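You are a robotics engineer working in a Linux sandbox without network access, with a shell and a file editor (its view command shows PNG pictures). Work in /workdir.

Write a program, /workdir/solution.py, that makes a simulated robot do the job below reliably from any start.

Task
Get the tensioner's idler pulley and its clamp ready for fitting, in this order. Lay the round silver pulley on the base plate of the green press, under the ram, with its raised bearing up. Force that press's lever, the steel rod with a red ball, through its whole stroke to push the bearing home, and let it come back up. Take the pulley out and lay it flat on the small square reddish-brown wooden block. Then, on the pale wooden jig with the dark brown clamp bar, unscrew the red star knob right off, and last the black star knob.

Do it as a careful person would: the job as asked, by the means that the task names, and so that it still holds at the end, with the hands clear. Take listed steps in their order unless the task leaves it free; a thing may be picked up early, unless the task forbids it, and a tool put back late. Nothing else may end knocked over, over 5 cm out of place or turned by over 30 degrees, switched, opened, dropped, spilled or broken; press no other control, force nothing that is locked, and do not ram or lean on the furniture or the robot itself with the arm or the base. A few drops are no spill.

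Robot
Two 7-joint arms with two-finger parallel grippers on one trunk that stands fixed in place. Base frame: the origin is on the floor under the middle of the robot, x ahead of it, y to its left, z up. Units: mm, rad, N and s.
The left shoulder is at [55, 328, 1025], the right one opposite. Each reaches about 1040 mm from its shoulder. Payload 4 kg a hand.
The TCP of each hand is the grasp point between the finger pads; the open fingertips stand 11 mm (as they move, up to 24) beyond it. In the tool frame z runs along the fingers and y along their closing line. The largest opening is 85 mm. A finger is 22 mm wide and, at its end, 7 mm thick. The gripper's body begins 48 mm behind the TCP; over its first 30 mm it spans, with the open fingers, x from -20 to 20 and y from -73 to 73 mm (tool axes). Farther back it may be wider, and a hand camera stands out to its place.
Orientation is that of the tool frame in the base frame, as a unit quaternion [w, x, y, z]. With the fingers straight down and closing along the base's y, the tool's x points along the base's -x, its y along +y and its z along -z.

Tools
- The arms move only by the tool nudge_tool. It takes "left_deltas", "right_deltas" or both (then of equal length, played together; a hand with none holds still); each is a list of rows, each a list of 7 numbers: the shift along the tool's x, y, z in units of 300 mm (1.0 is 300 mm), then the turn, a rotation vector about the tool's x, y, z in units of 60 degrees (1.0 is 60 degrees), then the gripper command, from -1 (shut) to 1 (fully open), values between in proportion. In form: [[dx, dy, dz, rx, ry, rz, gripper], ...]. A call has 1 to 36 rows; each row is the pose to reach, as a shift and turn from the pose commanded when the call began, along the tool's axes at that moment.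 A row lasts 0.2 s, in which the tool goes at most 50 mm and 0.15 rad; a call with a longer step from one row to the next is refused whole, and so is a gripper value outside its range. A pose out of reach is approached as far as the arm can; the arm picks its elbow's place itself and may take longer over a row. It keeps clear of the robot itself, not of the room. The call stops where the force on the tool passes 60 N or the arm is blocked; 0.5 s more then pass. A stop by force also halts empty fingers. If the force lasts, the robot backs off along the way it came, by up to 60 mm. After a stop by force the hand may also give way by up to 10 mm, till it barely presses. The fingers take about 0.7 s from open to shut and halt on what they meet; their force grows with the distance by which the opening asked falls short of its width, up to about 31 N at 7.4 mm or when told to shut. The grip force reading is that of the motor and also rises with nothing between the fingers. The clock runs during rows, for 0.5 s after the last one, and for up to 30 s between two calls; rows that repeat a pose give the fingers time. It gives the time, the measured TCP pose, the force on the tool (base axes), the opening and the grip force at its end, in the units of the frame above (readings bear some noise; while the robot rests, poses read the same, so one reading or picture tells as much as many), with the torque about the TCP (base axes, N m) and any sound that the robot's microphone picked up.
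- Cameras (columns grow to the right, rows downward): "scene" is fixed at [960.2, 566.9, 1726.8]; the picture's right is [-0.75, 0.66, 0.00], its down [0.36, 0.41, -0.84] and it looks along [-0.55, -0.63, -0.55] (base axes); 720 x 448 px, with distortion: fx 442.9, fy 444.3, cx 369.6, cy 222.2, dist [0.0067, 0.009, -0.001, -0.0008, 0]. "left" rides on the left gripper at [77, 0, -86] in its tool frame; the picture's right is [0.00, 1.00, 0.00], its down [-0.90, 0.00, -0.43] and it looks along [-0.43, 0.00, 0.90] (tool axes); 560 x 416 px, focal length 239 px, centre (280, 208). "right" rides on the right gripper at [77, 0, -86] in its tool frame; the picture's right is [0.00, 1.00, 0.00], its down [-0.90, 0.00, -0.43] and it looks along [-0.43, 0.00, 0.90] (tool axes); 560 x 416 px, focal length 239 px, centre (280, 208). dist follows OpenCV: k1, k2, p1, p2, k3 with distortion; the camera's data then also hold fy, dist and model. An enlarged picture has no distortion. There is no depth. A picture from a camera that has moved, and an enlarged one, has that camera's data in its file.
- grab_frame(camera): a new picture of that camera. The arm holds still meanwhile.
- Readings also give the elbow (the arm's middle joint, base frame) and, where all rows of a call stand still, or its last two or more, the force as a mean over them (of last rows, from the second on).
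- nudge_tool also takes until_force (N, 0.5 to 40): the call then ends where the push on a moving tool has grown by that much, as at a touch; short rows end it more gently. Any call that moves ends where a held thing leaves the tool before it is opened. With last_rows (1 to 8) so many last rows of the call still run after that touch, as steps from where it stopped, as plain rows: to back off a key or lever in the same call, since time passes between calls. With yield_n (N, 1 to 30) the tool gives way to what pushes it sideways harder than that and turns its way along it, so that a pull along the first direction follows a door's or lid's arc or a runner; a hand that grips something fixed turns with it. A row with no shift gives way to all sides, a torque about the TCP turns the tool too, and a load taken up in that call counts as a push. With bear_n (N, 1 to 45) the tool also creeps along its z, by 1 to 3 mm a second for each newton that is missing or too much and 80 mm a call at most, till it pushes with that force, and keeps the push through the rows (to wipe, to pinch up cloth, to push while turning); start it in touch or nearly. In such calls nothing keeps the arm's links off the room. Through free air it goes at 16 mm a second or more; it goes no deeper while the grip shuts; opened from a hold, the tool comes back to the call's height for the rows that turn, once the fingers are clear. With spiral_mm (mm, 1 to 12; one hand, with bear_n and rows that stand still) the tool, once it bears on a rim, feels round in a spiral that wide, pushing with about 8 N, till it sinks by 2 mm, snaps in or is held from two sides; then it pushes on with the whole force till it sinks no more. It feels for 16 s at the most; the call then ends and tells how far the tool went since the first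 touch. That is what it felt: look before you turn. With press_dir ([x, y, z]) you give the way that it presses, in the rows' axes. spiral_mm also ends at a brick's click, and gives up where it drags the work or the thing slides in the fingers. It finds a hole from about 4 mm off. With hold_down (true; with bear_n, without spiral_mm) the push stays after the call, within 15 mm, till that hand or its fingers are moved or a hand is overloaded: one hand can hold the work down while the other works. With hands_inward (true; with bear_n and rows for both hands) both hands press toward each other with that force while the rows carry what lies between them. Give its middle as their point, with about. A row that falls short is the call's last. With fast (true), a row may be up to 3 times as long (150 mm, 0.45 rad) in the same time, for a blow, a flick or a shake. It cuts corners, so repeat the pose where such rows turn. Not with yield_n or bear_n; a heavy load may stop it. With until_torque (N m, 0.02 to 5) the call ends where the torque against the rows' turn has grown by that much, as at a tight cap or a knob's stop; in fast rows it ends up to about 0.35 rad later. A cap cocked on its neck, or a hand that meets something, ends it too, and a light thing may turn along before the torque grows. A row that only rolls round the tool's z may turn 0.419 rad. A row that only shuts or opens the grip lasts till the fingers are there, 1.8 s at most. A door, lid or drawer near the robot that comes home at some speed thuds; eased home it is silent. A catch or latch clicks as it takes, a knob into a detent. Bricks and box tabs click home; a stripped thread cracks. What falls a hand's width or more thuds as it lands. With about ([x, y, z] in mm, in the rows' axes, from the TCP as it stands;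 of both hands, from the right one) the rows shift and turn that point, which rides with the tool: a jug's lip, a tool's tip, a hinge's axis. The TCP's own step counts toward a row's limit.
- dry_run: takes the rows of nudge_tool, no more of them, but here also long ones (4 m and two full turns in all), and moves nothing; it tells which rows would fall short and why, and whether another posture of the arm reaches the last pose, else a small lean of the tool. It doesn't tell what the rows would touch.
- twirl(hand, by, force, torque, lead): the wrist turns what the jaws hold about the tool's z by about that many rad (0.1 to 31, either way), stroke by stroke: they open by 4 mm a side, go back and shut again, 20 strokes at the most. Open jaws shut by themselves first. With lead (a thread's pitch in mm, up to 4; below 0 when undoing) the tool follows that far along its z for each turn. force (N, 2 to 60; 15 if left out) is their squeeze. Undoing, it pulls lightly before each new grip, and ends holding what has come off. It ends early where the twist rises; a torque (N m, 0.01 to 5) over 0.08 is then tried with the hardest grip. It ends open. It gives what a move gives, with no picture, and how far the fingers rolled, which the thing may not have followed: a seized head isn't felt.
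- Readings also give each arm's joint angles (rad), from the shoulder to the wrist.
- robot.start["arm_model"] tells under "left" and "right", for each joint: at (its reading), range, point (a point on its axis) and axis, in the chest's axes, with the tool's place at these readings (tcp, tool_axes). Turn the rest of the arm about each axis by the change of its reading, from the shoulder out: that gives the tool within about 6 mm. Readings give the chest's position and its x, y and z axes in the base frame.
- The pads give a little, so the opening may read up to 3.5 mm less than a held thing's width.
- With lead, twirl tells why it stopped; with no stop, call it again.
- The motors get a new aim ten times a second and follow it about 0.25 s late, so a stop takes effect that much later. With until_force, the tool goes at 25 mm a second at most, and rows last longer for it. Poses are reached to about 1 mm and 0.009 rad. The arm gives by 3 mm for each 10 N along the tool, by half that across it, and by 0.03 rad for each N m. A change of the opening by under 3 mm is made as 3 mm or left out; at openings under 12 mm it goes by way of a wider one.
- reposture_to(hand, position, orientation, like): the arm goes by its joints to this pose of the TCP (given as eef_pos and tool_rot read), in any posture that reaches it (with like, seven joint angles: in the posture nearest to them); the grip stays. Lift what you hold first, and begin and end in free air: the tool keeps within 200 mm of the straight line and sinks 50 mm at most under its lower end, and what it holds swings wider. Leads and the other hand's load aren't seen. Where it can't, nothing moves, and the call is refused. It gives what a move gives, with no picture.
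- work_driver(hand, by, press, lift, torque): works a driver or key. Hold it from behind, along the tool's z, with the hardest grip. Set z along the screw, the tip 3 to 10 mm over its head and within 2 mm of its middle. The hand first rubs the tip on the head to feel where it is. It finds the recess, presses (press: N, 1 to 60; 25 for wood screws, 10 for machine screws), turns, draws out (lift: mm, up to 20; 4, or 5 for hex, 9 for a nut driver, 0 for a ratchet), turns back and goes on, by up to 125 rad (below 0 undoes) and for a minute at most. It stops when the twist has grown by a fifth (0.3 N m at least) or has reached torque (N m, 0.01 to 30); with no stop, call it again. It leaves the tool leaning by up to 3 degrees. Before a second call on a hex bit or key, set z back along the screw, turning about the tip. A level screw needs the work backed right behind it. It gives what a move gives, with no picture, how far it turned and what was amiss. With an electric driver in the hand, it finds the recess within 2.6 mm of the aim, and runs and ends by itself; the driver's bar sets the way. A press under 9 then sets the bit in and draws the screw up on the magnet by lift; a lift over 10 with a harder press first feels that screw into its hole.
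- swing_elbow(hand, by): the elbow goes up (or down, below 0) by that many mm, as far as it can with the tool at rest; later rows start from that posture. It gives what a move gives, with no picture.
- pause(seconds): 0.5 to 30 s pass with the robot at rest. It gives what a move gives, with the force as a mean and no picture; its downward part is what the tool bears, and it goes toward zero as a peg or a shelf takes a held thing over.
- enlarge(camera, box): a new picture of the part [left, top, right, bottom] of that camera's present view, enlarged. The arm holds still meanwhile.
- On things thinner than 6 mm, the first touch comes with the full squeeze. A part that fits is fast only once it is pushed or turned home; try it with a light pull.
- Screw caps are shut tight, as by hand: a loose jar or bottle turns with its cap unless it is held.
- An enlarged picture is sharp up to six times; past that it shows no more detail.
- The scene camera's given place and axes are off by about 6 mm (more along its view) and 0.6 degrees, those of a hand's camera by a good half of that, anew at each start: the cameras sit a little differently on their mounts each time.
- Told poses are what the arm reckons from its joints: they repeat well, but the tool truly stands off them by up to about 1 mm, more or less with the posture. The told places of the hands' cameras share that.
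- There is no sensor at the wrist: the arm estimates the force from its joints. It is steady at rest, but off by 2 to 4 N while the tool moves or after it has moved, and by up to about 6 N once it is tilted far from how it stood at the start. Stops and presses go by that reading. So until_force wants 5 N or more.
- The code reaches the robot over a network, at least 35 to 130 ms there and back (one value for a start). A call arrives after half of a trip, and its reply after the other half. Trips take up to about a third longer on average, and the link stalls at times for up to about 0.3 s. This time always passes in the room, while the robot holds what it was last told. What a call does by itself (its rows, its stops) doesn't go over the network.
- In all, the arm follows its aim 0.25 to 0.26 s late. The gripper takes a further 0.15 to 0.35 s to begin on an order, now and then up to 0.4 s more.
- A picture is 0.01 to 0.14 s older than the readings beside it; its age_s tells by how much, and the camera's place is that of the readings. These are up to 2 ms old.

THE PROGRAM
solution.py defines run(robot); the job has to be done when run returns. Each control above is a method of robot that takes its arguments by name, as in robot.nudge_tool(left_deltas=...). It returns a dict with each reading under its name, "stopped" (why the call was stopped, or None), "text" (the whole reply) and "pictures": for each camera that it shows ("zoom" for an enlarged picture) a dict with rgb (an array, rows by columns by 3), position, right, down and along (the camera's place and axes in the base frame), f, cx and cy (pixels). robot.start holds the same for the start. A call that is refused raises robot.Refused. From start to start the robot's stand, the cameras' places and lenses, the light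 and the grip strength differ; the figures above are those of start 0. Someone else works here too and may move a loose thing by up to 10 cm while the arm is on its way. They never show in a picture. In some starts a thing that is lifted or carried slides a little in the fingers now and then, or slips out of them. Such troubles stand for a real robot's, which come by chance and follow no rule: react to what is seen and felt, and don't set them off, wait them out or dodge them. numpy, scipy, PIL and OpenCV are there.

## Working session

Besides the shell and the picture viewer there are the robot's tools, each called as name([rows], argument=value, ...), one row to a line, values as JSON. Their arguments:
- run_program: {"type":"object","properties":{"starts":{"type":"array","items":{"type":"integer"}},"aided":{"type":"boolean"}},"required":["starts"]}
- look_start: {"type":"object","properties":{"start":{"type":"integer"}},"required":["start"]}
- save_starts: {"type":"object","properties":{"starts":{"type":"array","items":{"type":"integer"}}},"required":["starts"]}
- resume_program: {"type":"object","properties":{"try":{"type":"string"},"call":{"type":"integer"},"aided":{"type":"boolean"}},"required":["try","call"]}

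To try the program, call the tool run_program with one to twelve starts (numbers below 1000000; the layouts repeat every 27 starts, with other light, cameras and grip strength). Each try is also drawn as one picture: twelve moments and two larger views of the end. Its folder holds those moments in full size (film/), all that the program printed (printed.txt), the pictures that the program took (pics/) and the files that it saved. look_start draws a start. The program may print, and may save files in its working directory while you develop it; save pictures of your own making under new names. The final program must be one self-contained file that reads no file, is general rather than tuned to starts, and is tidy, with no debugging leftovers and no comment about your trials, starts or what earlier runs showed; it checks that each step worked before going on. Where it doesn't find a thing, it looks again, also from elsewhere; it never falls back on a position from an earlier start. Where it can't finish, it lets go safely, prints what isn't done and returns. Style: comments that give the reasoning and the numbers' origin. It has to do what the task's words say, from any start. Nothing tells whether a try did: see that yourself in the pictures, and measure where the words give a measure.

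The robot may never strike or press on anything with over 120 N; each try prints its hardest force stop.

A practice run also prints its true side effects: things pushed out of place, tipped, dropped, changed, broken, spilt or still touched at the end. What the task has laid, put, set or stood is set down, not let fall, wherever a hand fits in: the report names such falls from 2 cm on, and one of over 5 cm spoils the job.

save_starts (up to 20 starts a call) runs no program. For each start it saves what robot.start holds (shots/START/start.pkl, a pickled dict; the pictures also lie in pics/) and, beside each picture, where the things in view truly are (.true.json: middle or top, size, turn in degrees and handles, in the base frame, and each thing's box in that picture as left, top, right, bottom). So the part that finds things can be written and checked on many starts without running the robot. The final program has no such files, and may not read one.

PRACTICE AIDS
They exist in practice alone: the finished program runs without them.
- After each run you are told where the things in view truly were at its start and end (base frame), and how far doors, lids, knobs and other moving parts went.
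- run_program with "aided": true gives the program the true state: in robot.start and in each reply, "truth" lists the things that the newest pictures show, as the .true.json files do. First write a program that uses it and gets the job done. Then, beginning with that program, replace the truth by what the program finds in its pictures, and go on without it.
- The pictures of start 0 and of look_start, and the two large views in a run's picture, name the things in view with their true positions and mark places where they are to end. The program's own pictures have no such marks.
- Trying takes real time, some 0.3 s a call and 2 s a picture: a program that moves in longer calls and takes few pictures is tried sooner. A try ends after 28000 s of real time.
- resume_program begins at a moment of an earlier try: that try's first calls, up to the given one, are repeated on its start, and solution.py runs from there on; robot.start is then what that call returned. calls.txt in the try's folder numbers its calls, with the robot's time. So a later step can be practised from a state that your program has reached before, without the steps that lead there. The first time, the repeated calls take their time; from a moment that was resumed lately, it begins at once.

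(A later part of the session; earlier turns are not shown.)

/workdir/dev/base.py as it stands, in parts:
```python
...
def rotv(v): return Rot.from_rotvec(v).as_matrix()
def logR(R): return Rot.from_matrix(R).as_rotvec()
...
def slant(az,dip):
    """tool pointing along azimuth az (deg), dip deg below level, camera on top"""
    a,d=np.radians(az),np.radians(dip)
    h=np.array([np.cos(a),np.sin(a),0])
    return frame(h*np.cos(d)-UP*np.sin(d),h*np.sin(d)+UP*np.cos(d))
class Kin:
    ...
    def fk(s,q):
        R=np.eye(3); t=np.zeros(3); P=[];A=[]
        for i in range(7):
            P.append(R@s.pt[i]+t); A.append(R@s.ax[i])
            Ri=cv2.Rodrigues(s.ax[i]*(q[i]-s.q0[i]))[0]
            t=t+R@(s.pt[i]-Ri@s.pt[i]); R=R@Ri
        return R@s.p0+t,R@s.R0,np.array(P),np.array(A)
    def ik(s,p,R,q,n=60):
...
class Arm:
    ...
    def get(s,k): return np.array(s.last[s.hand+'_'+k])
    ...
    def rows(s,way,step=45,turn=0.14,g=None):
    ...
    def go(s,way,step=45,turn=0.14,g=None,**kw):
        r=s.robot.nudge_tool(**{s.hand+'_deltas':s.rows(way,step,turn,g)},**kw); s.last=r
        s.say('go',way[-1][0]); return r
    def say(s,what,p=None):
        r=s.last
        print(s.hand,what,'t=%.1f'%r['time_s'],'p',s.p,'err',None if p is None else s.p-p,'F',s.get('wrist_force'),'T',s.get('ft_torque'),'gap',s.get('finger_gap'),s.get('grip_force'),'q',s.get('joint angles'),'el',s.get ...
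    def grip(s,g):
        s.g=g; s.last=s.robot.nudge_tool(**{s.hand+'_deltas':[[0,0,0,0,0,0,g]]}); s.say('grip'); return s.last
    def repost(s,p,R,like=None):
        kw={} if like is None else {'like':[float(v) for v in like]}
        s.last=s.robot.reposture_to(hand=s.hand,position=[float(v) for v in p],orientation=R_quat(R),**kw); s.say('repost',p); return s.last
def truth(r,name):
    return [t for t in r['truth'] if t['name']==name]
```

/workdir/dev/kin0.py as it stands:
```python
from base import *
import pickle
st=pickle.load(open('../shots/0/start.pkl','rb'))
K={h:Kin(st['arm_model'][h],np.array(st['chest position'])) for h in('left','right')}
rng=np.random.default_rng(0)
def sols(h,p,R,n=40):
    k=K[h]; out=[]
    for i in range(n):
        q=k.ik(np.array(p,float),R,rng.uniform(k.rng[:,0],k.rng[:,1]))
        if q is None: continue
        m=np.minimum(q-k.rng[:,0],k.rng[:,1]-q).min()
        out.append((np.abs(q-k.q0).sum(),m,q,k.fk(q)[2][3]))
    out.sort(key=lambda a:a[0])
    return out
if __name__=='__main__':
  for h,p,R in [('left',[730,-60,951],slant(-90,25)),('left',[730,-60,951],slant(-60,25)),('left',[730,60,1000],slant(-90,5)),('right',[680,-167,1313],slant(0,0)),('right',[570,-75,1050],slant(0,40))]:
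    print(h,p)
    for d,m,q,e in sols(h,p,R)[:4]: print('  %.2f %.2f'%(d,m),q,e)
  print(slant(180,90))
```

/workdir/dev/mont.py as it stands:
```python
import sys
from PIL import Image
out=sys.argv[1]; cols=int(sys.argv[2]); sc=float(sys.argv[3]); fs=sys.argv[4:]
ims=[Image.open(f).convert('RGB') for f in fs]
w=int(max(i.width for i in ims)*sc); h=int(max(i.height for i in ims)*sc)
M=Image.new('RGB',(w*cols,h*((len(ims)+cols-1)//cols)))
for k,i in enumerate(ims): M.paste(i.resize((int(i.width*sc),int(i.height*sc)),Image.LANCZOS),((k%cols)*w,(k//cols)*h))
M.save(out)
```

View /workdir/pics/z.png

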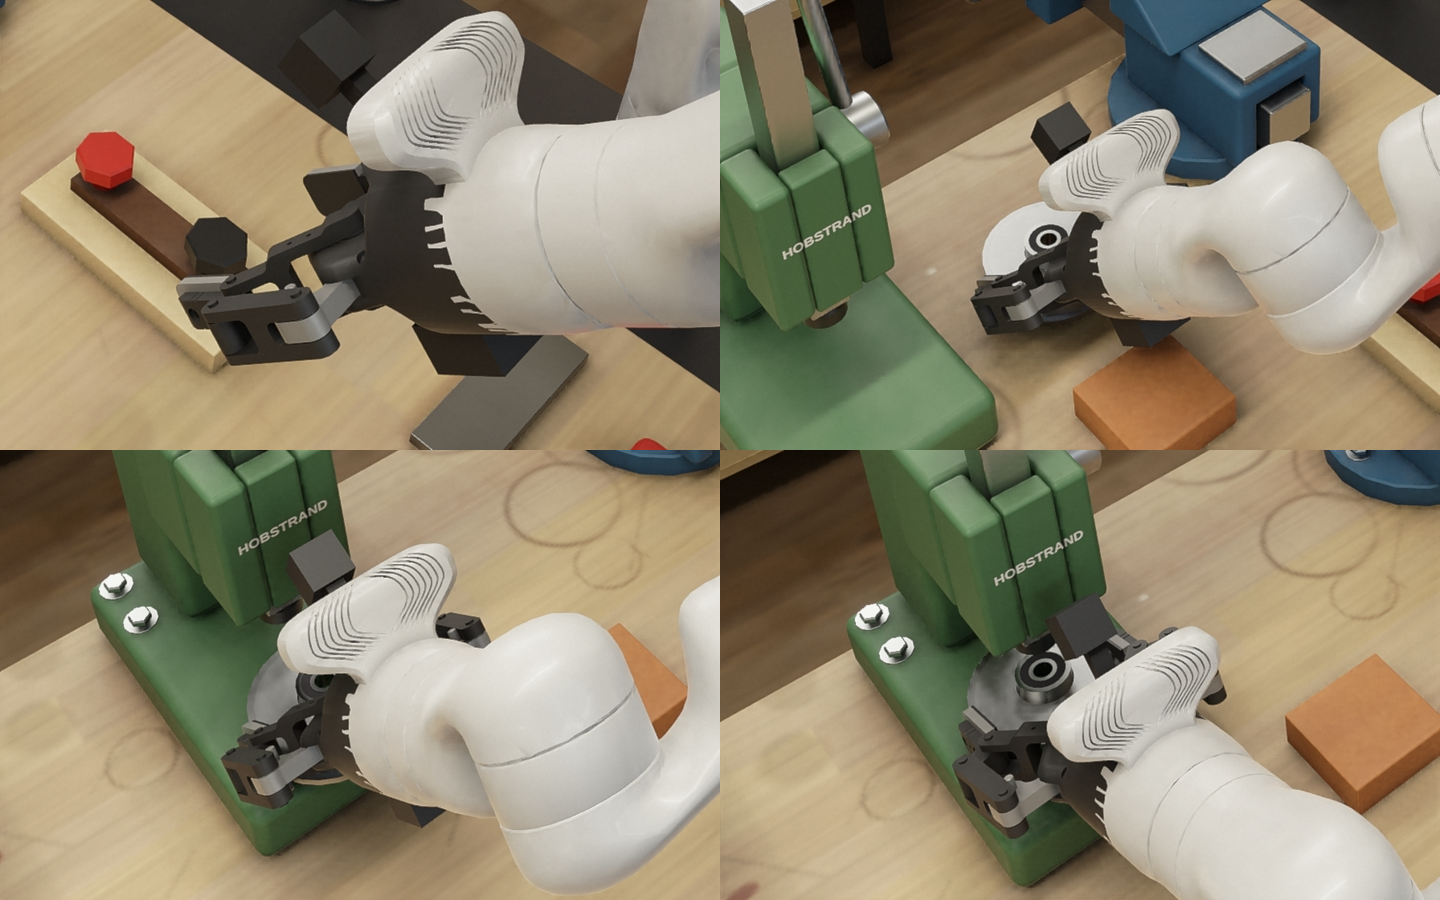

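View /workdir/pics/z2.png

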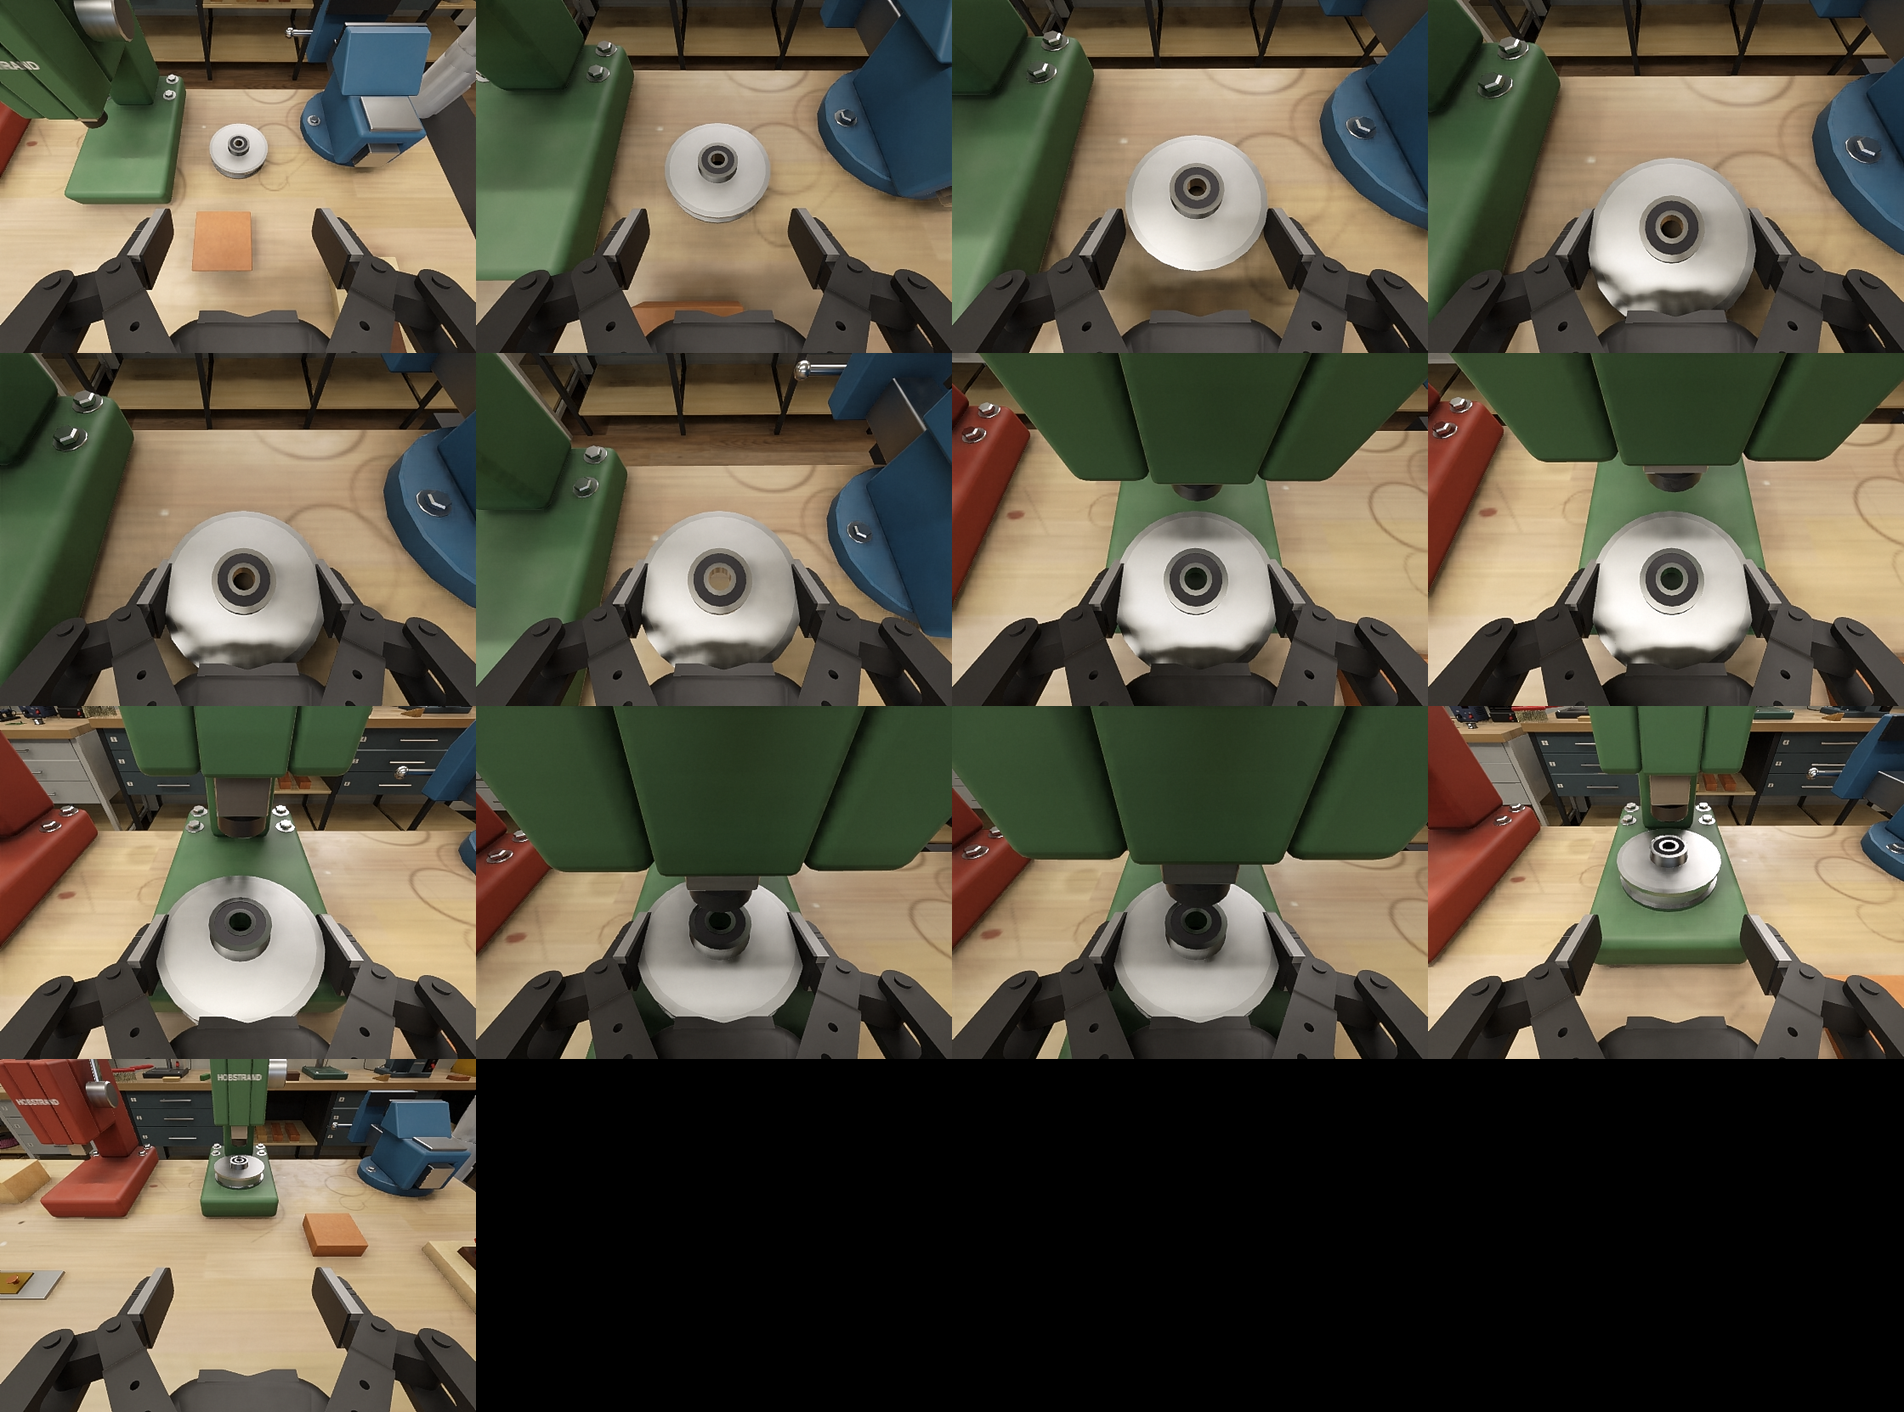

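```bash
cd /workdir/dev; cat > kin2.py <<'E'
from kin0 import *
k=K['right']
def pose(A,th,R0=slant(0,0)):
    a=np.radians(th-17.5); piv=A+[-50,-35,145]
    return piv+239*np.array([0,np.sin(a),np.cos(a)]), rotv([-a,0,0])@R0
for A in ([730,-60],[680,-160],[730,-10],[780,-60]):
  A=np.array(A+[940.]); print('anvil',A)
  for seed in ([0,0.6,0,1.6,0,-0.5,1.57],[0,0.6,0,1.6,0,-0.5,-1.57],k.q0):
    q=np.array(seed); out=[]
    for th in np.linspace(0,115,24):
        q=k.ik(*pose(A,th),q)
        if q is None: break
        out.append((q,k.fk(q)[2][3]))
    print('  ',len(out),*[f'{a} {b.round()}' for a,b in (out[0],out[len(out)//2],out[-1])] if out else '',sep=' | ')
E
python3 kin2.py
```

```text
anvil [730. -60. 940.]
   | 24 | [ 0.05  0.19 -0.51  1.83 -0.93 -0.71  0.59] [ 135. -332. 1439.] | [ 0.63  0.58 -0.45  1.43 -1.13 -1.15  1.89] [ 249. -199. 1377.] | [ 0.85  0.96 -0.25  1.4  -1.03 -1.3   2.48] [ 290.  -74. 1267.]
   | 24 | [ 1.16  0.18  0.81  1.86 -0.82 -0.51  0.31] [  98. -261. 1438.] | [ 1.42  0.65  0.9   1.47 -1.57 -0.55  1.72] [ 106.  -74. 1356.] | [ 1.42  1.08  0.84  1.43 -1.54 -0.65  2.26] [ 125.   37. 1220.]
   | 24 | [-1.67 -0.67 -1.44  1.81  0.62 -0.37 -1.57] [  76.  -64. 1351.] | [-1.63 -0.88 -1.8   1.42  1.05  0.22 -1.17] [  65.   -3. 1289.] | [-1.65 -1.26 -1.95  1.38  1.28  0.37 -0.79] [  79.   72. 1149.]
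anvil [ 680. -160.  940.]
   | 24 | [-0.41 -0.03 -0.62  2.03 -0.46 -0.47  0.09] [  42. -329. 1445.] | [ 0.25  0.43 -0.82  1.8  -1.04 -1.25  1.78] [ 227. -294. 1410.] | [ 0.62  0.86 -0.51  1.82 -0.88 -1.55  2.35] [ 320. -150. 1303.]
   | 24 | [ 0.7  -0.06  0.45  2.06 -0.55 -0.51  0.21] [  47. -349. 1445.] | [ 0.99  0.31  0.19  1.82 -1.15 -0.92  1.59] [ 134. -226. 1426.] | [ 1.14  0.79  0.27  1.84 -1.08 -1.13  2.06] [ 191.  -62. 1321.]
   | 24 | [-1.61 -0.55 -1.21  2.02  0.75 -0.61 -1.52] [  60. -104. 1380.] | [-1.48 -1.06 -1.29  1.79  1.05 -0.27 -1.33] [  16.   37. 1226.] | [-1.5  -1.7  -1.29  1.81  1.07 -0.33 -1.02] [ 22.  85. 966.]
anvil [730. -10. 940.]
   | 24 | [ 0.23  0.24 -0.45  1.75 -1.04 -0.81  0.7 ] [ 157. -313. 1434.] | [ 0.75  0.66 -0.39  1.27 -1.18 -1.16  1.96] [ 252. -158. 1358.] | [ 0.94  1.03 -0.2   1.2  -1.1  -1.26  2.59] [ 279.  -43. 1242.]
   | 24 | [ 1.3   0.26  0.89  1.79 -0.99 -0.5   0.4 ] [  98. -221. 1430.] | [ 1.4   0.73  0.84  1.3  -1.76 -0.61  1.9 ] [ 116.  -52. 1336.] | [ 1.38  1.12  0.75  1.23 -1.7  -0.73  2.48] [ 140.   42. 1205.]
   | 24 | [-1.63 -0.71 -1.49  1.74  0.56 -0.24 -1.57] [  64.  -51. 1340.] | [-1.68 -0.88 -1.94  1.26  0.94  0.38 -1.02] [  81.   -2. 1288.] | [-1.71 -1.23 -2.1   1.19  1.14  0.53 -0.55] [ 102.   67. 1158.]
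anvil [780. -60. 940.]
   | 24 | [ 0.05  0.29 -0.48  1.7  -0.9  -0.67  0.63] [ 178. -330. 1429.] | [ 0.63  0.64 -0.36  1.31 -1.14 -1.04  1.92] [ 265. -187. 1363.] | [ 0.84  1.   -0.16  1.27 -1.03 -1.17  2.51] [ 302.  -71. 1252.]
   | 24 | [ 1.11  0.32  0.92  1.73 -0.62 -0.37  0.02] [ 129. -210. 1422.] | [ 1.47  1.11  1.67  1.34 -0.84  0.2   0.46] [ 111.   46. 1207.] | [ 1.48  1.55  1.68  1.3  -0.57  0.2   0.7 ] [ 112.   88. 1026.]
   | 24 | [-1.86 -0.67 -1.61  1.68  0.59 -0.34 -1.55] [ 123.  -72. 1351.] | [-1.78 -0.89 -1.9   1.29  1.03  0.22 -1.12] [ 115.   -5. 1286.] | [-1.78 -1.27 -1.99  1.25  1.27  0.37 -0.74] [ 129.   67. 1145.]
```

```bash
cd /workdir; cat > dev/e3.py <<'E'
def tr(r,*names):
    for n in names:
        for t in truth(r,n): print('   TRUE',n,t.get('centre',t.get('top')),t.get('tilt'),t.get('yaw'),t.get('now'))
def run(robot):
    st=robot.start
    print(st.keys())
    L=Arm(robot,'left'); Rr=Arm(robot,'right')
    A=np.array([730,-60,940.])
    def pose(th,R0=slant(0,0)):
        a=np.radians(th-17.5); piv=A+[-50,-35,145]
        return piv+239*np.array([0,np.sin(a),np.cos(a)]), rotv([-a,0,0])@R0
    L.go([([600,380,1120],slant(-90,40))])
    Rr.repost([500,-300,1250],slant(0,10),[0,0.1,0,2.0,0,-0.5,1.57])
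    robot.grab_frame(camera='right')
    p,R=pose(0)
    Rr.go([(p+[-100,0,0],R)]); robot.grab_frame(camera='right')
    Rr.go([(p,R)],step=30); robot.grab_frame(camera='right')
    Rr.grip(-1); robot.grab_frame(camera='right')
    cmd=Rr.p,Rr.R
    def arc(t0,t1,n):
        p0,R0=pose(t0); rows=[]
        for t in np.linspace(t0,t1,n+1)[1:].tolist()+[t1,t1]:
            p,R=pose(t); rows.append([*map(float,R0.T@(p-p0)/300),*map(float,logR(R0.T@R)/(np.pi/3)),-1])
        Rr.last=robot.nudge_tool(right_deltas=rows); Rr.say('arc %g'%t1,pose(t1)[0])
        r=robot.grab_frame(camera='scene'); print('      ',[(t['name'][-7:],t.get('now')) for t in r['truth'] if t['name'] in('arbor press lever','pulley bearing')],[l for l in Rr.last['text'].split('\n') if 'sound' in l or 'hear' in l])
        return Rr.last['stopped']
    t=0
    for t1 in [30,60,80,85,90,95,100,105,110,113,115,116,117,118,119]:
        if arc(t,t1,int(np.ceil((t1-t)/3))): break
        t=t1
        if np.linalg.norm(Rr.get('wrist_force'))>52: break
    arc(t,100,6); arc(100,50,10); arc(50,1,10)
    Rr.grip(1)
    Rr.go([(Rr.p+[-100,0,0],Rr.R)])
    robot.grab_frame(camera='scene')
E
cat dev/base.py dev/e3.py > solution.py
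```

```text
(no output)
```

resume_program(try="004_start0", call=38, aided=true)

```text
start 0: the program ran to its end; ended at 99 s after 48 calls; force stops 0; side effects: none; picture: runs/005_start0/film.png
truly, at the start (base frame, mm): idler pulley middle [570.0, -75.0, 911.0], turned 0.0 degrees; arbor press anvil top [730.0, -60.0, 940.0], turned 180.0 degrees; arbor press lever middle [680.0, -129.0, 1191.0], turned to -0.0 degrees (shut 0.0, open 115.0); cherry foot block middle [590.0, 60.0, 912.0], turned 0.0 degrees; clamping jig middle [420.0, 160.0, 920.0], turned 90.0 degrees; vise handle middle [390.0, -306.0, 950.0], turned to 0.0 degrees (shut 0.0, open 4080.0); vise jaw middle [390.0, -211.0, 963.0], slid to 0.0 (shut 0.0, open 68.0); steel flat bar middle [350.0, 360.0, 904.0], turned 0.0 degrees; star knob middle [420.0, 206.0, 941.0], turned 90.0 degrees; mill file middle [450.0, 440.0, 911.0], turned 0.0 degrees; jig clamp bar middle [420.0, 160.0, 923.0], turned 90.0 degrees; star knob middle [420.0, 116.0, 941.0], turned 90.0 degrees; pulley bearing middle [570.0, -75.0, 926.0], slid to 0.0 (shut 0.0, open 10.0)
truly, at the end (base frame, mm): idler pulley middle [730.0, -61.0, 951.0], turned -1.0 degrees; arbor press anvil top [730.0, -60.0, 940.0], turned 180.0 degrees; arbor press lever middle [680.0, -129.0, 1191.0], turned to -0.0 degrees (shut 0.0, open 115.0); cherry foot block middle [590.0, 60.0, 912.0], turned 0.0 degrees; clamping jig middle [420.0, 160.0, 920.0], turned 90.0 degrees; arbor press ram middle [730.0, -60.0, 1117.0], slid to 0.0 (shut 0.0, open 40.0); star knob middle [420.0, 206.0, 941.0], turned 90.0 degrees; steel flat bar middle [350.0, 360.0, 904.0], turned 0.0 degrees; jig clamp bar middle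 [420.0, 160.0, 923.0], turned 90.0 degrees; star knob middle [420.0, 116.0, 941.0], turned 90.0 degrees; vise jaw middle [390.0, -211.0, 963.0], slid to 0.0 (shut 0.0, open 68.0); rivet press lever middle [940.0, -123.0, 1148.0], turned to -0.0 degrees (shut 0.0, open 92.0); pulley bearing middle [730.0, -61.0, 956.0], slid to 10.0 (shut 0.0, open 10.0); vise handle middle [390.0, -306.0, 950.0], turned to 0.0 degrees (shut 0.0, open 4080.0)
truly, parts that move: arbor press lever turns from 0 (shut) to 115 (open) degrees: -0 at the start, -0 to 109.2 on the way, -0 at the end; vise handle turns from 0 (shut) to 4080 (open) degrees: 0 at the start, 0 to 0 on the way, 0 at the end; vise jaw slides from 0 (shut) to 68 (open) mm: 0 at the start, 0 to 0 on the way, 0 at the end; pulley bearing slides from 0 (shut) to 10 (open) mm: 0 at the start, 0 to 10 on the way, 10 at the end; arbor press ram slides from 0 (shut) to 40 (open) mm: -0 at the start, -0 to 38.1 on the way, 0 at the end; island bench top left drawer slides from 0 (shut) to 370 (open) mm: 0 at the start, 0 to 0 on the way, 0 at the end; island bench middle left drawer slides from 0 (shut) to 370 (open) mm: 0 at the start, 0 to 0 on the way, 0 at the end; rivet press lever turns from 0 (shut) to 92 (open) degrees: -0 at the start, -0 to -0 on the way, -0 at the end
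5 t=80.6 p [ 680.5  142.9 1078.6] err [ 0.5   0.94 24.8 ] F [-8.2 -0.8 27.8] T [0.21 0.59 0.16] gap 33.2 30.5 q [ 0.92  0.93 -0.13  1.38 -1.07 -1.25  2.45] el [ 269.8  -67.1 1276.8] None
       [('s lever', 109.1), ('bearing', 10.0)] []
right arc 116 t=81.9 p [ 680.8  142.9 1078.6] err [ 0.8   1.53 28.93] F [-9.9 -1.  33.1] T [0.16 0.73 0.17] gap 33.2 30.8 q [ 0.92  0.93 -0.13  1.38 -1.07 -1.25  2.46] el [ 269.1  -66.  1276.2] None
       [('s lever', 109.2), ('bearing', 10.0)] []
right arc 117 t=83.2 p [ 680.8  142.7 1078.4] err [ 0.8   1.98 32.85] F [-10.   -0.4  37.1] T [0.16 0.88 0.11] gap 33.2 31.0 q [ 0.92  0.93 -0.13  1.38 -1.07 -1.25  2.46] el [ 269.1  -64.8 1275.9] None
       [('s lever', 109.2), ('bearing', 10.0)] []
right arc 118 t=84.5 p [ 680.9  142.5 1078.3] err [ 0.9   2.5  36.85] F [-7.7 -1.  39.1] T [-0.02  0.82  0.38] gap 33.2 30.8 q [ 0.92  0.94 -0.12  1.38 -1.07 -1.25  2.48] el [ 269.1  -64.1 1275. ] None
       [('s lever', 109.2), ('bearing', 10.0)] []
right arc 119 t=86.5 p [ 680.8  142.3 1079.9] err [ 0.8   3.1  42.55] F [-7.2 -3.6  8. ] T [-0.26  0.93  0.26] gap 33.2 30.5 q [ 0.93  0.93 -0.11  1.39 -1.07 -1.25  2.48] el [ 267.   -63.2 1276.2] stopped in row 3 (right hand): the arm was blocked (hand on something outside); the commanded pose is now the measured one
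       [('s lever', 108.9), ('bearing', 10.0)] []
right arc 100 t=88.9 p [ 681.   133.5 1149.5] err [ 1.   -8.46 33.3 ] F [ -6.7 -13.2   0.9] T [-0.14  0.2   0.01] gap 33.2 30.7 q [ 0.9   0.82 -0.16  1.36 -1.11 -1.22  2.32] el [ 256.1  -92.9 1312.1] None
       [('s lever', 91.9), ('bearing', 10.0)] []
right arc 50 t=92.0 p [ 680.7   17.7 1295.5] err [  0.7  -15.71   8.93] F [  6.4 -11.4 -14. ] T [-0.09  0.27 -0.37] gap 33.2 30.1 q [ 0.67  0.47 -0.29  1.49 -1.2  -1.05  1.69] el [ 211.1 -219.1 1402. ] None
       [('s lever', 45.7), ('bearing', 10.0)] []
right arc 1 t=95.1 p [ 679.8 -163.7 1315.3] err [-0.2  -0.82  1.14] F [ 15.3   5.5 -18.8] T [-0.26  0.5   0.14] gap 33.6 30.5 q [ 0.27  0.16 -0.26  1.83 -0.92 -0.68  0.55] el [ 126.2 -317.  1440. ] None
       [('s lever', 0.8), ('bearing', 10.0)] []
right grip t=97.5 p [ 679.6 -165.  1314.9] err None F [-5.4 -1.4  2.7] T [-0.18  0.4   0.1 ] gap 85.3 0.1 q [ 0.27  0.17 -0.26  1.83 -0.92 -0.68  0.54] el [ 126.9 -317.  1440.1] None
right go t=98.7 p [ 567.1 -167.7 1338. ] err [-12.5  -2.7  23.1] F [-2.5 -2.   2.8] T [-0.08  0.56  0.08] gap 85.3 0.0 q [ 0.33 -0.08 -0.32  2.04 -1.07 -0.77  0.61] el [  29.9 -347.  1444.1] None
```

```bash
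cd /workdir; head -36 runs/005_start0/printed.txt | sed 's/ q \[.*el \[[^]]*\]//' | cut -c1-170 | paste -sd' ' | sed 's/right /\nright /g; s/  */ /g'; P=runs/005_start0/pics; python3 dev/mont.py pics/z.png 4 0.8 $(ls $P/*right.png | tail -n 4)
```

```text
dict_keys(['stopped', 'text', 'time_s', 'left_eef_pos', 'left_tool_rot', 'left_wrist_force', 'left_ft_torque', 'left_finger_gap', 'left_grip_force', 'left_joint angles', left go t=43.7 p [ 599.9 379.5 1120.1] err [-0.1 -0.5 0.1] F [ 1.3 0.2 -2.4] T [-0.29 0.2 -0.3 ] gap 85.3 0.0 None 
right repost t=54.0 p [ 500.3 -299.9 1249.6] err [ 0.3 0.1 -0.4] F [-3.2 -0.4 1. ] T [-0.15 0.05 -0.03] gap 85.3 0.1 None 
right go t=56.2 p [ 579.5 -167. 1313.4] err [-0.5 -0.13 0.46] F [-3.1 -2.5 3.6] T [-0.12 0.4 0.28] gap 85.3 0.2 None 
right go t=58.5 p [ 680.8 -167.1 1312.6] err [ 0.8 -0.23 -0.34] F [-3.9 -2.2 5.5] T [-0.15 0.73 0.26] gap 85.3 0.0 None 
right grip t=60.2 p [ 680.1 -166.3 1313. ] err None F [-4.4 0.1 3.3] T [-0.2 0.51 -0.33] gap 33.6 30.6 None 
right arc 30 t=63.3 p [ 679.9 -44.3 1318.7] err [-0.1 -1.03 0.37] F [-6.3 -5.6 5. ] T [-0.55 0.45 0.42] gap 33.6 30.8 None [('s lever', 29.7), ('bearing', 0.0)] [] 
right arc 60 t=66.4 p [ 680. 66.6 1261.4] err [0. 0.13 0.19] F [-7.6 -5.7 7.2] T [-0.51 0.72 0.45] gap 33.6 30.4 None [('s lever', 60.0), ('bearing', 0.0)] [] 
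right arc 80 t=68.9 p [ 679.9 117.2 1195.7] err [-0.1 0.2 0.34] F [-6. -3.1 7.4] T [-0.46 0.51 -0.02] gap 33.2 31.2 None [('s lever', 80.0), ('bearing', 0.0)] [] 
right arc 85 t=70.4 p [ 680.4 120.6 1188.2] err [ 0.4 -5.21 11.74] F [ -9.8 -11. 15.5] T [0.21 0.52 0.55] gap 33.2 30.7 None [('s lever', 82.0), ('bearing', 0.6)] [] 
right arc 90 t=72.0 p [ 680.5 128.3 1169.2] err [ 0.5 -4.64 12.33] F [-7.4 -8. 14.6] T [ 0. -0.02 0.23] gap 33.2 30.8 None [('s lever', 86.9), ('bearing', 2.3)] [] 
right arc 95 t=73.5 p [ 680.3 134.7 1150.4] err [ 0.3 -3.63 13.67] F [-10.2 -6.8 18.8] T [-0.29 1.12 0.36] gap 33.2 29.7 None [('s lever', 91.7), ('bearing', 4.0)] [] 
right arc 100 t=75.0 p [ 680.4 139.2 1130. ] err [ 0.4 -2.76 13.8 ] F [-8.3 -4.8 17.7] T [-0.15 0.4 0.09] gap 33.2 30.7 None [('s lever', 96.7), ('bearing', 5.7)] [] 
right arc 105 t=76.5 p [ 680.3 142.7 1108.8] err [ 0.3 -1.07 13.37] F [-7.7 -3.8 19.2] T [0.07 0.52 0.15] gap 33.2 30.5 None [('s lever', 101.8), ('bearing', 7.5)] [] 
right arc 110 t=78.0 p [ 680.6 143.4 1089. ] err [ 0.6 -0.37 14.43] F [-8.8 -2.4 21.3] T [-0.37 1.05 0.29] gap 33.2 30.3 None [('s lever', 106.6), ('bearing', 9.2)] [] 
right arc 113 t=79.3 p [ 680.4 143.3 1079. ] err [ 0.4 0.4 16.91] F [-8.8 -4.1 19.1] T [-0.16 0.49 0.32] gap 33.2 30.3 None [('s lever', 109.0), ('bearing', 10.0)] ['heard: thud'] 
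right arc 115 t=80.6 p [ 680.5 142.9 1078.6] err [ 0.5 0.94 24.8 ] F [-8.2 -0.8 27.8] T [0.21 0.59 0.16] gap 33.2 30.5 None [('s lever', 109.1), ('bearing', 10.0)] [] 
right arc 116 t=81.9 p [ 680.8 142.9 1078.6] err [ 0.8 1.53 28.93] F [-9.9 -1. 33.1] T [0.16 0.73 0.17] gap 33.2 30.8 None [('s lever', 109.2), ('bearing', 10.0)] [] 
right arc 117 t=83.2 p [ 680.8 142.7 1078.4] err [ 0.8 1.98 32.85] F [-10. -0.4 37.1] T [0.16 0.88 0.11] gap 33.2 31.0 None [('s lever', 109.2), ('bearing', 10.0)] [] 
right arc 118 t=84.5 p [ 680.9 142.5 1078.3] err [ 0.9 2.5 36.85] F [-7.7 -1. 39.1] T [-0.02 0.82 0.38] gap 33.2 30.8 None [('s lever', 109.2), ('bearing', 10.0)] [] 
right arc 119 t=86.5 p [ 680.8 142.3 1079.9] err [ 0.8 3.1 42.55] F [-7.2 -3.6 8. ] T [-0.26 0.93 0.26] gap 33.2 30.5 stopped in row 3 (
right hand): the arm was bl [('s lever', 108.9), ('bearing', 10.0)] []
```

View /workdir/pics/z.png

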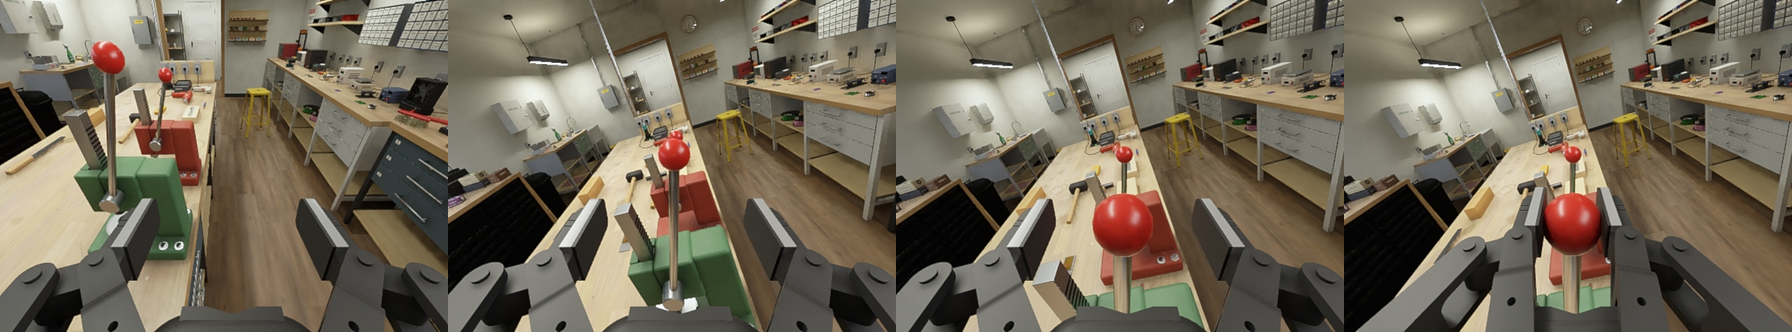

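```bash
cd /workdir; tail -2 runs/005_start0/calls.txt; cat > dev/e4.py <<'E'
def tr(r,*names):
    for n in names:
        for t in truth(r,n): print('   TRUE',n,t.get('centre',t.get('top')),t.get('tilt'),t.get('yaw'),t.get('now'))
def txt(r): print('   TXT',[l for l in r['text'].split('\n') if not l.startswith(('right_','left_','chest','time'))])
def run(robot):
    st=robot.start
    L=Arm(robot,'left'); Rr=Arm(robot,'right')
    A=np.array([730,-60,940.]); B=np.array([590,60,925.])
    Rr.go([([450,-330,1250],slant(0,30))],step=30)
    R=slant(-90,20)
    L.go([(A+[0,130,30],R)],step=35); robot.grab_frame(camera='left')
    L.go([(A+[0,50,18],R)],step=25); robot.grab_frame(camera='left')
    L.go([(A+[0,0,17],R)],step=10); robot.grab_frame(camera='left')
    L.grip(-1)
    L.go([(A+[0,0,24],R),(A+[0,130,26],R)],step=20); robot.grab_frame(camera='left')
    L.go([(B+[0,0,40],R)],step=20); robot.grab_frame(camera='left')
    L.go([(B+[0,0,10],R)],step=4,until_force=6); tr(robot.grab_frame(camera='left'),'idler pulley')
    L.grip(1)
    L.go([(L.p+[0,20,15],R),(L.p+[0,80,80],R)],step=20); tr(robot.grab_frame(camera='left'),'idler pulley')
    R=slant(-90,90)
    Kn=np.array([420,116,954.])
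    L.go([(Kn+[0,100,150],slant(-90,60)),(Kn+[0,45,100],R)],step=30); robot.grab_frame(camera='left')
    L.go([(Kn+[0,0,40],R)],step=30,g=0.4); robot.grab_frame(camera='left')
    L.go([(Kn+[0,0,0],R)],step=15); robot.grab_frame(camera='left')
    for i in range(3):
        L.last=robot.twirl(hand='left',by=-12.5,force=20,lead=-1.25); L.say('twirl'); txt(L.last)
        r=robot.grab_frame(camera='left'); tr(r,'star knob','clamping jig')
        if L.get('grip_force')>5: break
E
cat dev/base.py dev/e4.py > solution.py
```

```text
85 98.7 s nudge_tool
86 98.8 s grab_frame
```

resume_program(try="005_start0", call=86, aided=true)

```text
start 0: the program ran to its end; ended at 335 s after 29 calls; force stops 0; side effects: jig plate was pushed out of place; picture: runs/006_start0/film.png
truly, at the start (base frame, mm): idler pulley middle [570.0, -75.0, 911.0], turned 0.0 degrees; arbor press anvil top [730.0, -60.0, 940.0], turned 180.0 degrees; arbor press lever middle [680.0, -129.0, 1191.0], turned to -0.0 degrees (shut 0.0, open 115.0); cherry foot block middle [590.0, 60.0, 912.0], turned 0.0 degrees; clamping jig middle [420.0, 160.0, 920.0], turned 90.0 degrees; vise handle middle [390.0, -306.0, 950.0], turned to 0.0 degrees (shut 0.0, open 4080.0); vise jaw middle [390.0, -211.0, 963.0], slid to 0.0 (shut 0.0, open 68.0); steel flat bar middle [350.0, 360.0, 904.0], turned 0.0 degrees; star knob middle [420.0, 206.0, 941.0], turned 90.0 degrees; mill file middle [450.0, 440.0, 911.0], turned 0.0 degrees; jig clamp bar middle [420.0, 160.0, 923.0], turned 90.0 degrees; star knob middle [420.0, 116.0, 941.0], turned 90.0 degrees; pulley bearing middle [570.0, -75.0, 926.0], slid to 0.0 (shut 0.0, open 10.0)
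truly, at the end (base frame, mm): idler pulley middle [590.0, 58.0, 936.0], turned -1.0 degrees; arbor press anvil top [730.0, -60.0, 940.0], turned 180.0 degrees; arbor press lever middle [680.0, -129.0, 1191.0], turned to -0.0 degrees (shut 0.0, open 115.0); cherry foot block middle [590.0, 60.0, 912.0], turned 0.0 degrees; clamping jig middle [460.0, 123.0, 920.0], turned 10.0 degrees; star knob middle [416.0, 115.0, 941.0], turned 10.0 degrees; jig clamp bar middle [460.0, 123.0, 923.0], turned 10.0 degrees; star knob middle [505.0, 131.0, 941.0], turned 10.0 degrees; pulley bearing middle [590.0, 58.0, 941.0], slid to 10.0 (shut 0.0, open 10.0); steel flat bar middle [350.0, 360.0, 904.0], turned 0.0 degrees; vise handle middle [390.0, -306.0, 950.0], turned to 0.0 degrees (shut 0.0, open 4080.0); vise jaw middle [390.0, -211.0, 963.0], slid to 0.0 (shut 0.0, open 68.0); island bench top left drawer middle [647.0, -22.0, 784.0], slid to 0.0 (shut 0.0, open 370.0); mill file middle [450.0, 440.0, 911.0], turned 0.0 degrees; arbor press ram middle [730.0, -60.0, 1117.0], slid to 0.0 (shut 0.0, open 40.0); island bench middle left drawer middle [647.0, -25.0, 675.0], slid to 0.0 (shut 0.0, open 370.0)
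truly, parts that move: arbor press lever turns from 0 (shut) to 115 (open) degrees: -0 at the start, -0 to 109.2 on the way, -0 at the end; vise handle turns from 0 (shut) to 4080 (open) degrees: 0 at the start, 0 to 0 on the way, 0 at the end; vise jaw slides from 0 (shut) to 68 (open) mm: 0 at the start, 0 to 0 on the way, 0 at the end; pulley bearing slides from 0 (shut) to 10 (open) mm: 0 at the start, 0 to 10 on the way, 10 at the end; arbor press ram slides from 0 (shut) to 40 (open) mm: -0 at the start, -0 to 38.1 on the way, 0 at the end; copper rivet slides from 0 (shut) to 5 (open) mm: 0 at the start, 0 to 0 on the way, 0 at the end; brass leaf turns from 0 (shut) to 360 (open) degrees: 0 at the start, 0 to 0 on the way, 0 at the end; island bench top left drawer slides from 0 (shut) to 370 (open) mm: 0 at the start, 0 to 0 on the way, 0 at the end
0.8 q [-0.46  1.06 -0.78  1.53 -0.75  0.88  2.12] el [ 383.9  500.  1233.1] stopped in row 8 (left hand): the force on the tool changed by as much as was asked; the commanded pose now lies on the row's line, as far along as the tool got
   TRUE idler pulley [590.0, 58.0, 936.0] 0 -1.0 None
left grip t=118.9 p [589.9  59.7 942.5] err None F [ 1.5  2.3 -1.5] T [-0.42  0.24 -0.33] gap 85.3 0.0 q [-0.46  1.06 -0.78  1.53 -0.75  0.88  2.12] el [ 383.9  500.  1233.1] None
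left go t=120.9 p [ 590.1  140.1 1022.6] err [0.2 0.4 0.1] F [ 1.3  2.4 -2.2] T [-0.56  0.41 -0.36] gap 85.3 0.0 q [-0.61  0.93 -0.78  1.46 -0.7   1.11  2.  ] el [ 331.  526. 1280.] None
   TRUE idler pulley [590.0, 58.0, 936.0] 0 -1.0 None
left go t=123.8 p [ 420.4  162.6 1054.3] err [0.4 1.6 0.3] F [ 1.4  0.5 -1.1] T [-0.06  0.15  0.02] gap 85.3 0.1 q [-0.11  0.29 -0.71  1.56  0.19  1.36  0.95] el [ 176.8  350.1 1429.1] None
left go t=125.2 p [419.  116.  993.4] err [-1.   0.  -0.6] F [-2.5 -0.9 -0.9] T [ 0.07 -0.31 -0.07] gap 59.2 0.0 q [ 0.04  0.4  -0.69  1.64  0.27  1.21  0.77] el [ 218.9  329.8 1413.9] None
left go t=126.5 p [420.9 115.8 953.9] err [ 0.9 -0.2 -0.1] F [-2.5 -0.4 -0.6] T [ 0.09 -0.43 -0.02] gap 59.2 0.1 q [ 0.06  0.44 -0.67  1.72  0.3   1.09  0.74] el [ 236.  326. 1407.] None
left twirl t=193.1 p [419.8 116.  957.3] err None F [-0.5 -0.9  0.2] T [ 0.09 -0.13  0.06] gap 54.4 0.0 q [ 1.21  0.46  0.97  1.76 -0.41  1.14 -1.61] el [ 135.  154. 1399.] None
   TXT ['stops so far: 1', 'fingers rolled: -12.497', 'strokes: 5']
   TRUE star knob [420.0, 114.0, 941.0] 0 86.0 None
   TRUE star knob [427.0, 204.0, 941.0] 0 86.0 None
   TRUE clamping jig [423.0, 158.0, 920.0] 0 86.0 None
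left twirl t=269.2 p [418.3 115.  960.4] err None F [-0.8 -1.   1.2] T [ 0.17 -0.18  0.01] gap 54.4 0.0 q [ 1.21  0.45  0.93  1.75 -0.37  1.14 -1.59] el [ 134.1  157.8 1401.8] None
   TXT ['stops so far: 1', 'fingers rolled: -12.497', 'strokes: 6']
   TRUE star knob [417.0, 110.0, 941.0] 0 82.0 None
   TRUE star knob [430.0, 199.0, 941.0] 0 82.0 None
   TRUE clamping jig [424.0, 154.0, 920.0] 0 82.0 None
left twirl t=334.9 p [417.2 115.5 966.8] err None F [-0.4  0.  -0.7] T [-0.17 -0.13  0.01] gap 54.4 0.1 q [ 1.44  0.87  1.68  1.75 -0.85  1.52 -3.01] el [ 116.8    9.9 1291.9] None
   TXT ['stops so far: 1', 'fingers rolled: -11.345', 'strokes: 5']
   TRUE star knob [416.0, 115.0, 941.0] 0 10.0 None
   TRUE star knob [505.0, 131.0, 941.0] 0 10.0 None
   TRUE clamping jig [460.0, 123.0, 920.0] 0 10.0 None
```

```bash
cd /workdir; P=runs/006_start0/pics; python3 dev/mont.py pics/z.png 4 0.85 $(ls $P/*left.png | tail -n 12); cat runs/006_start0/calls.txt | tail -n 30 | paste -sd';'
```

```text
86 98.8 s grab_frame;87 102.3 s nudge_tool;88 105.0 s nudge_tool;89 105.1 s grab_frame;90 106.7 s nudge_tool;91 106.8 s grab_frame;92 108.6 s nudge_tool;93 108.7 s grab_frame;94 110.6 s nudge_tool;95 112.8 s nudge_tool;96 113.0 s grab_frame;97 115.3 s nudge_tool;98 115.4 s grab_frame;99 117.6 s nudge_tool;100 117.7 s grab_frame;101 118.9 s nudge_tool;102 120.9 s nudge_tool;103 121.0 s grab_frame;104 123.8 s nudge_tool;105 123.9 s grab_frame;106 125.2 s nudge_tool;107 125.2 s grab_frame;108 126.5 s nudge_tool;109 126.5 s grab_frame;110 193.1 s twirl;111 193.1 s grab_frame;112 269.2 s twirl;113 269.3 s grab_frame;114 334.9 s twirl;115 335.0 s grab_frame
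```

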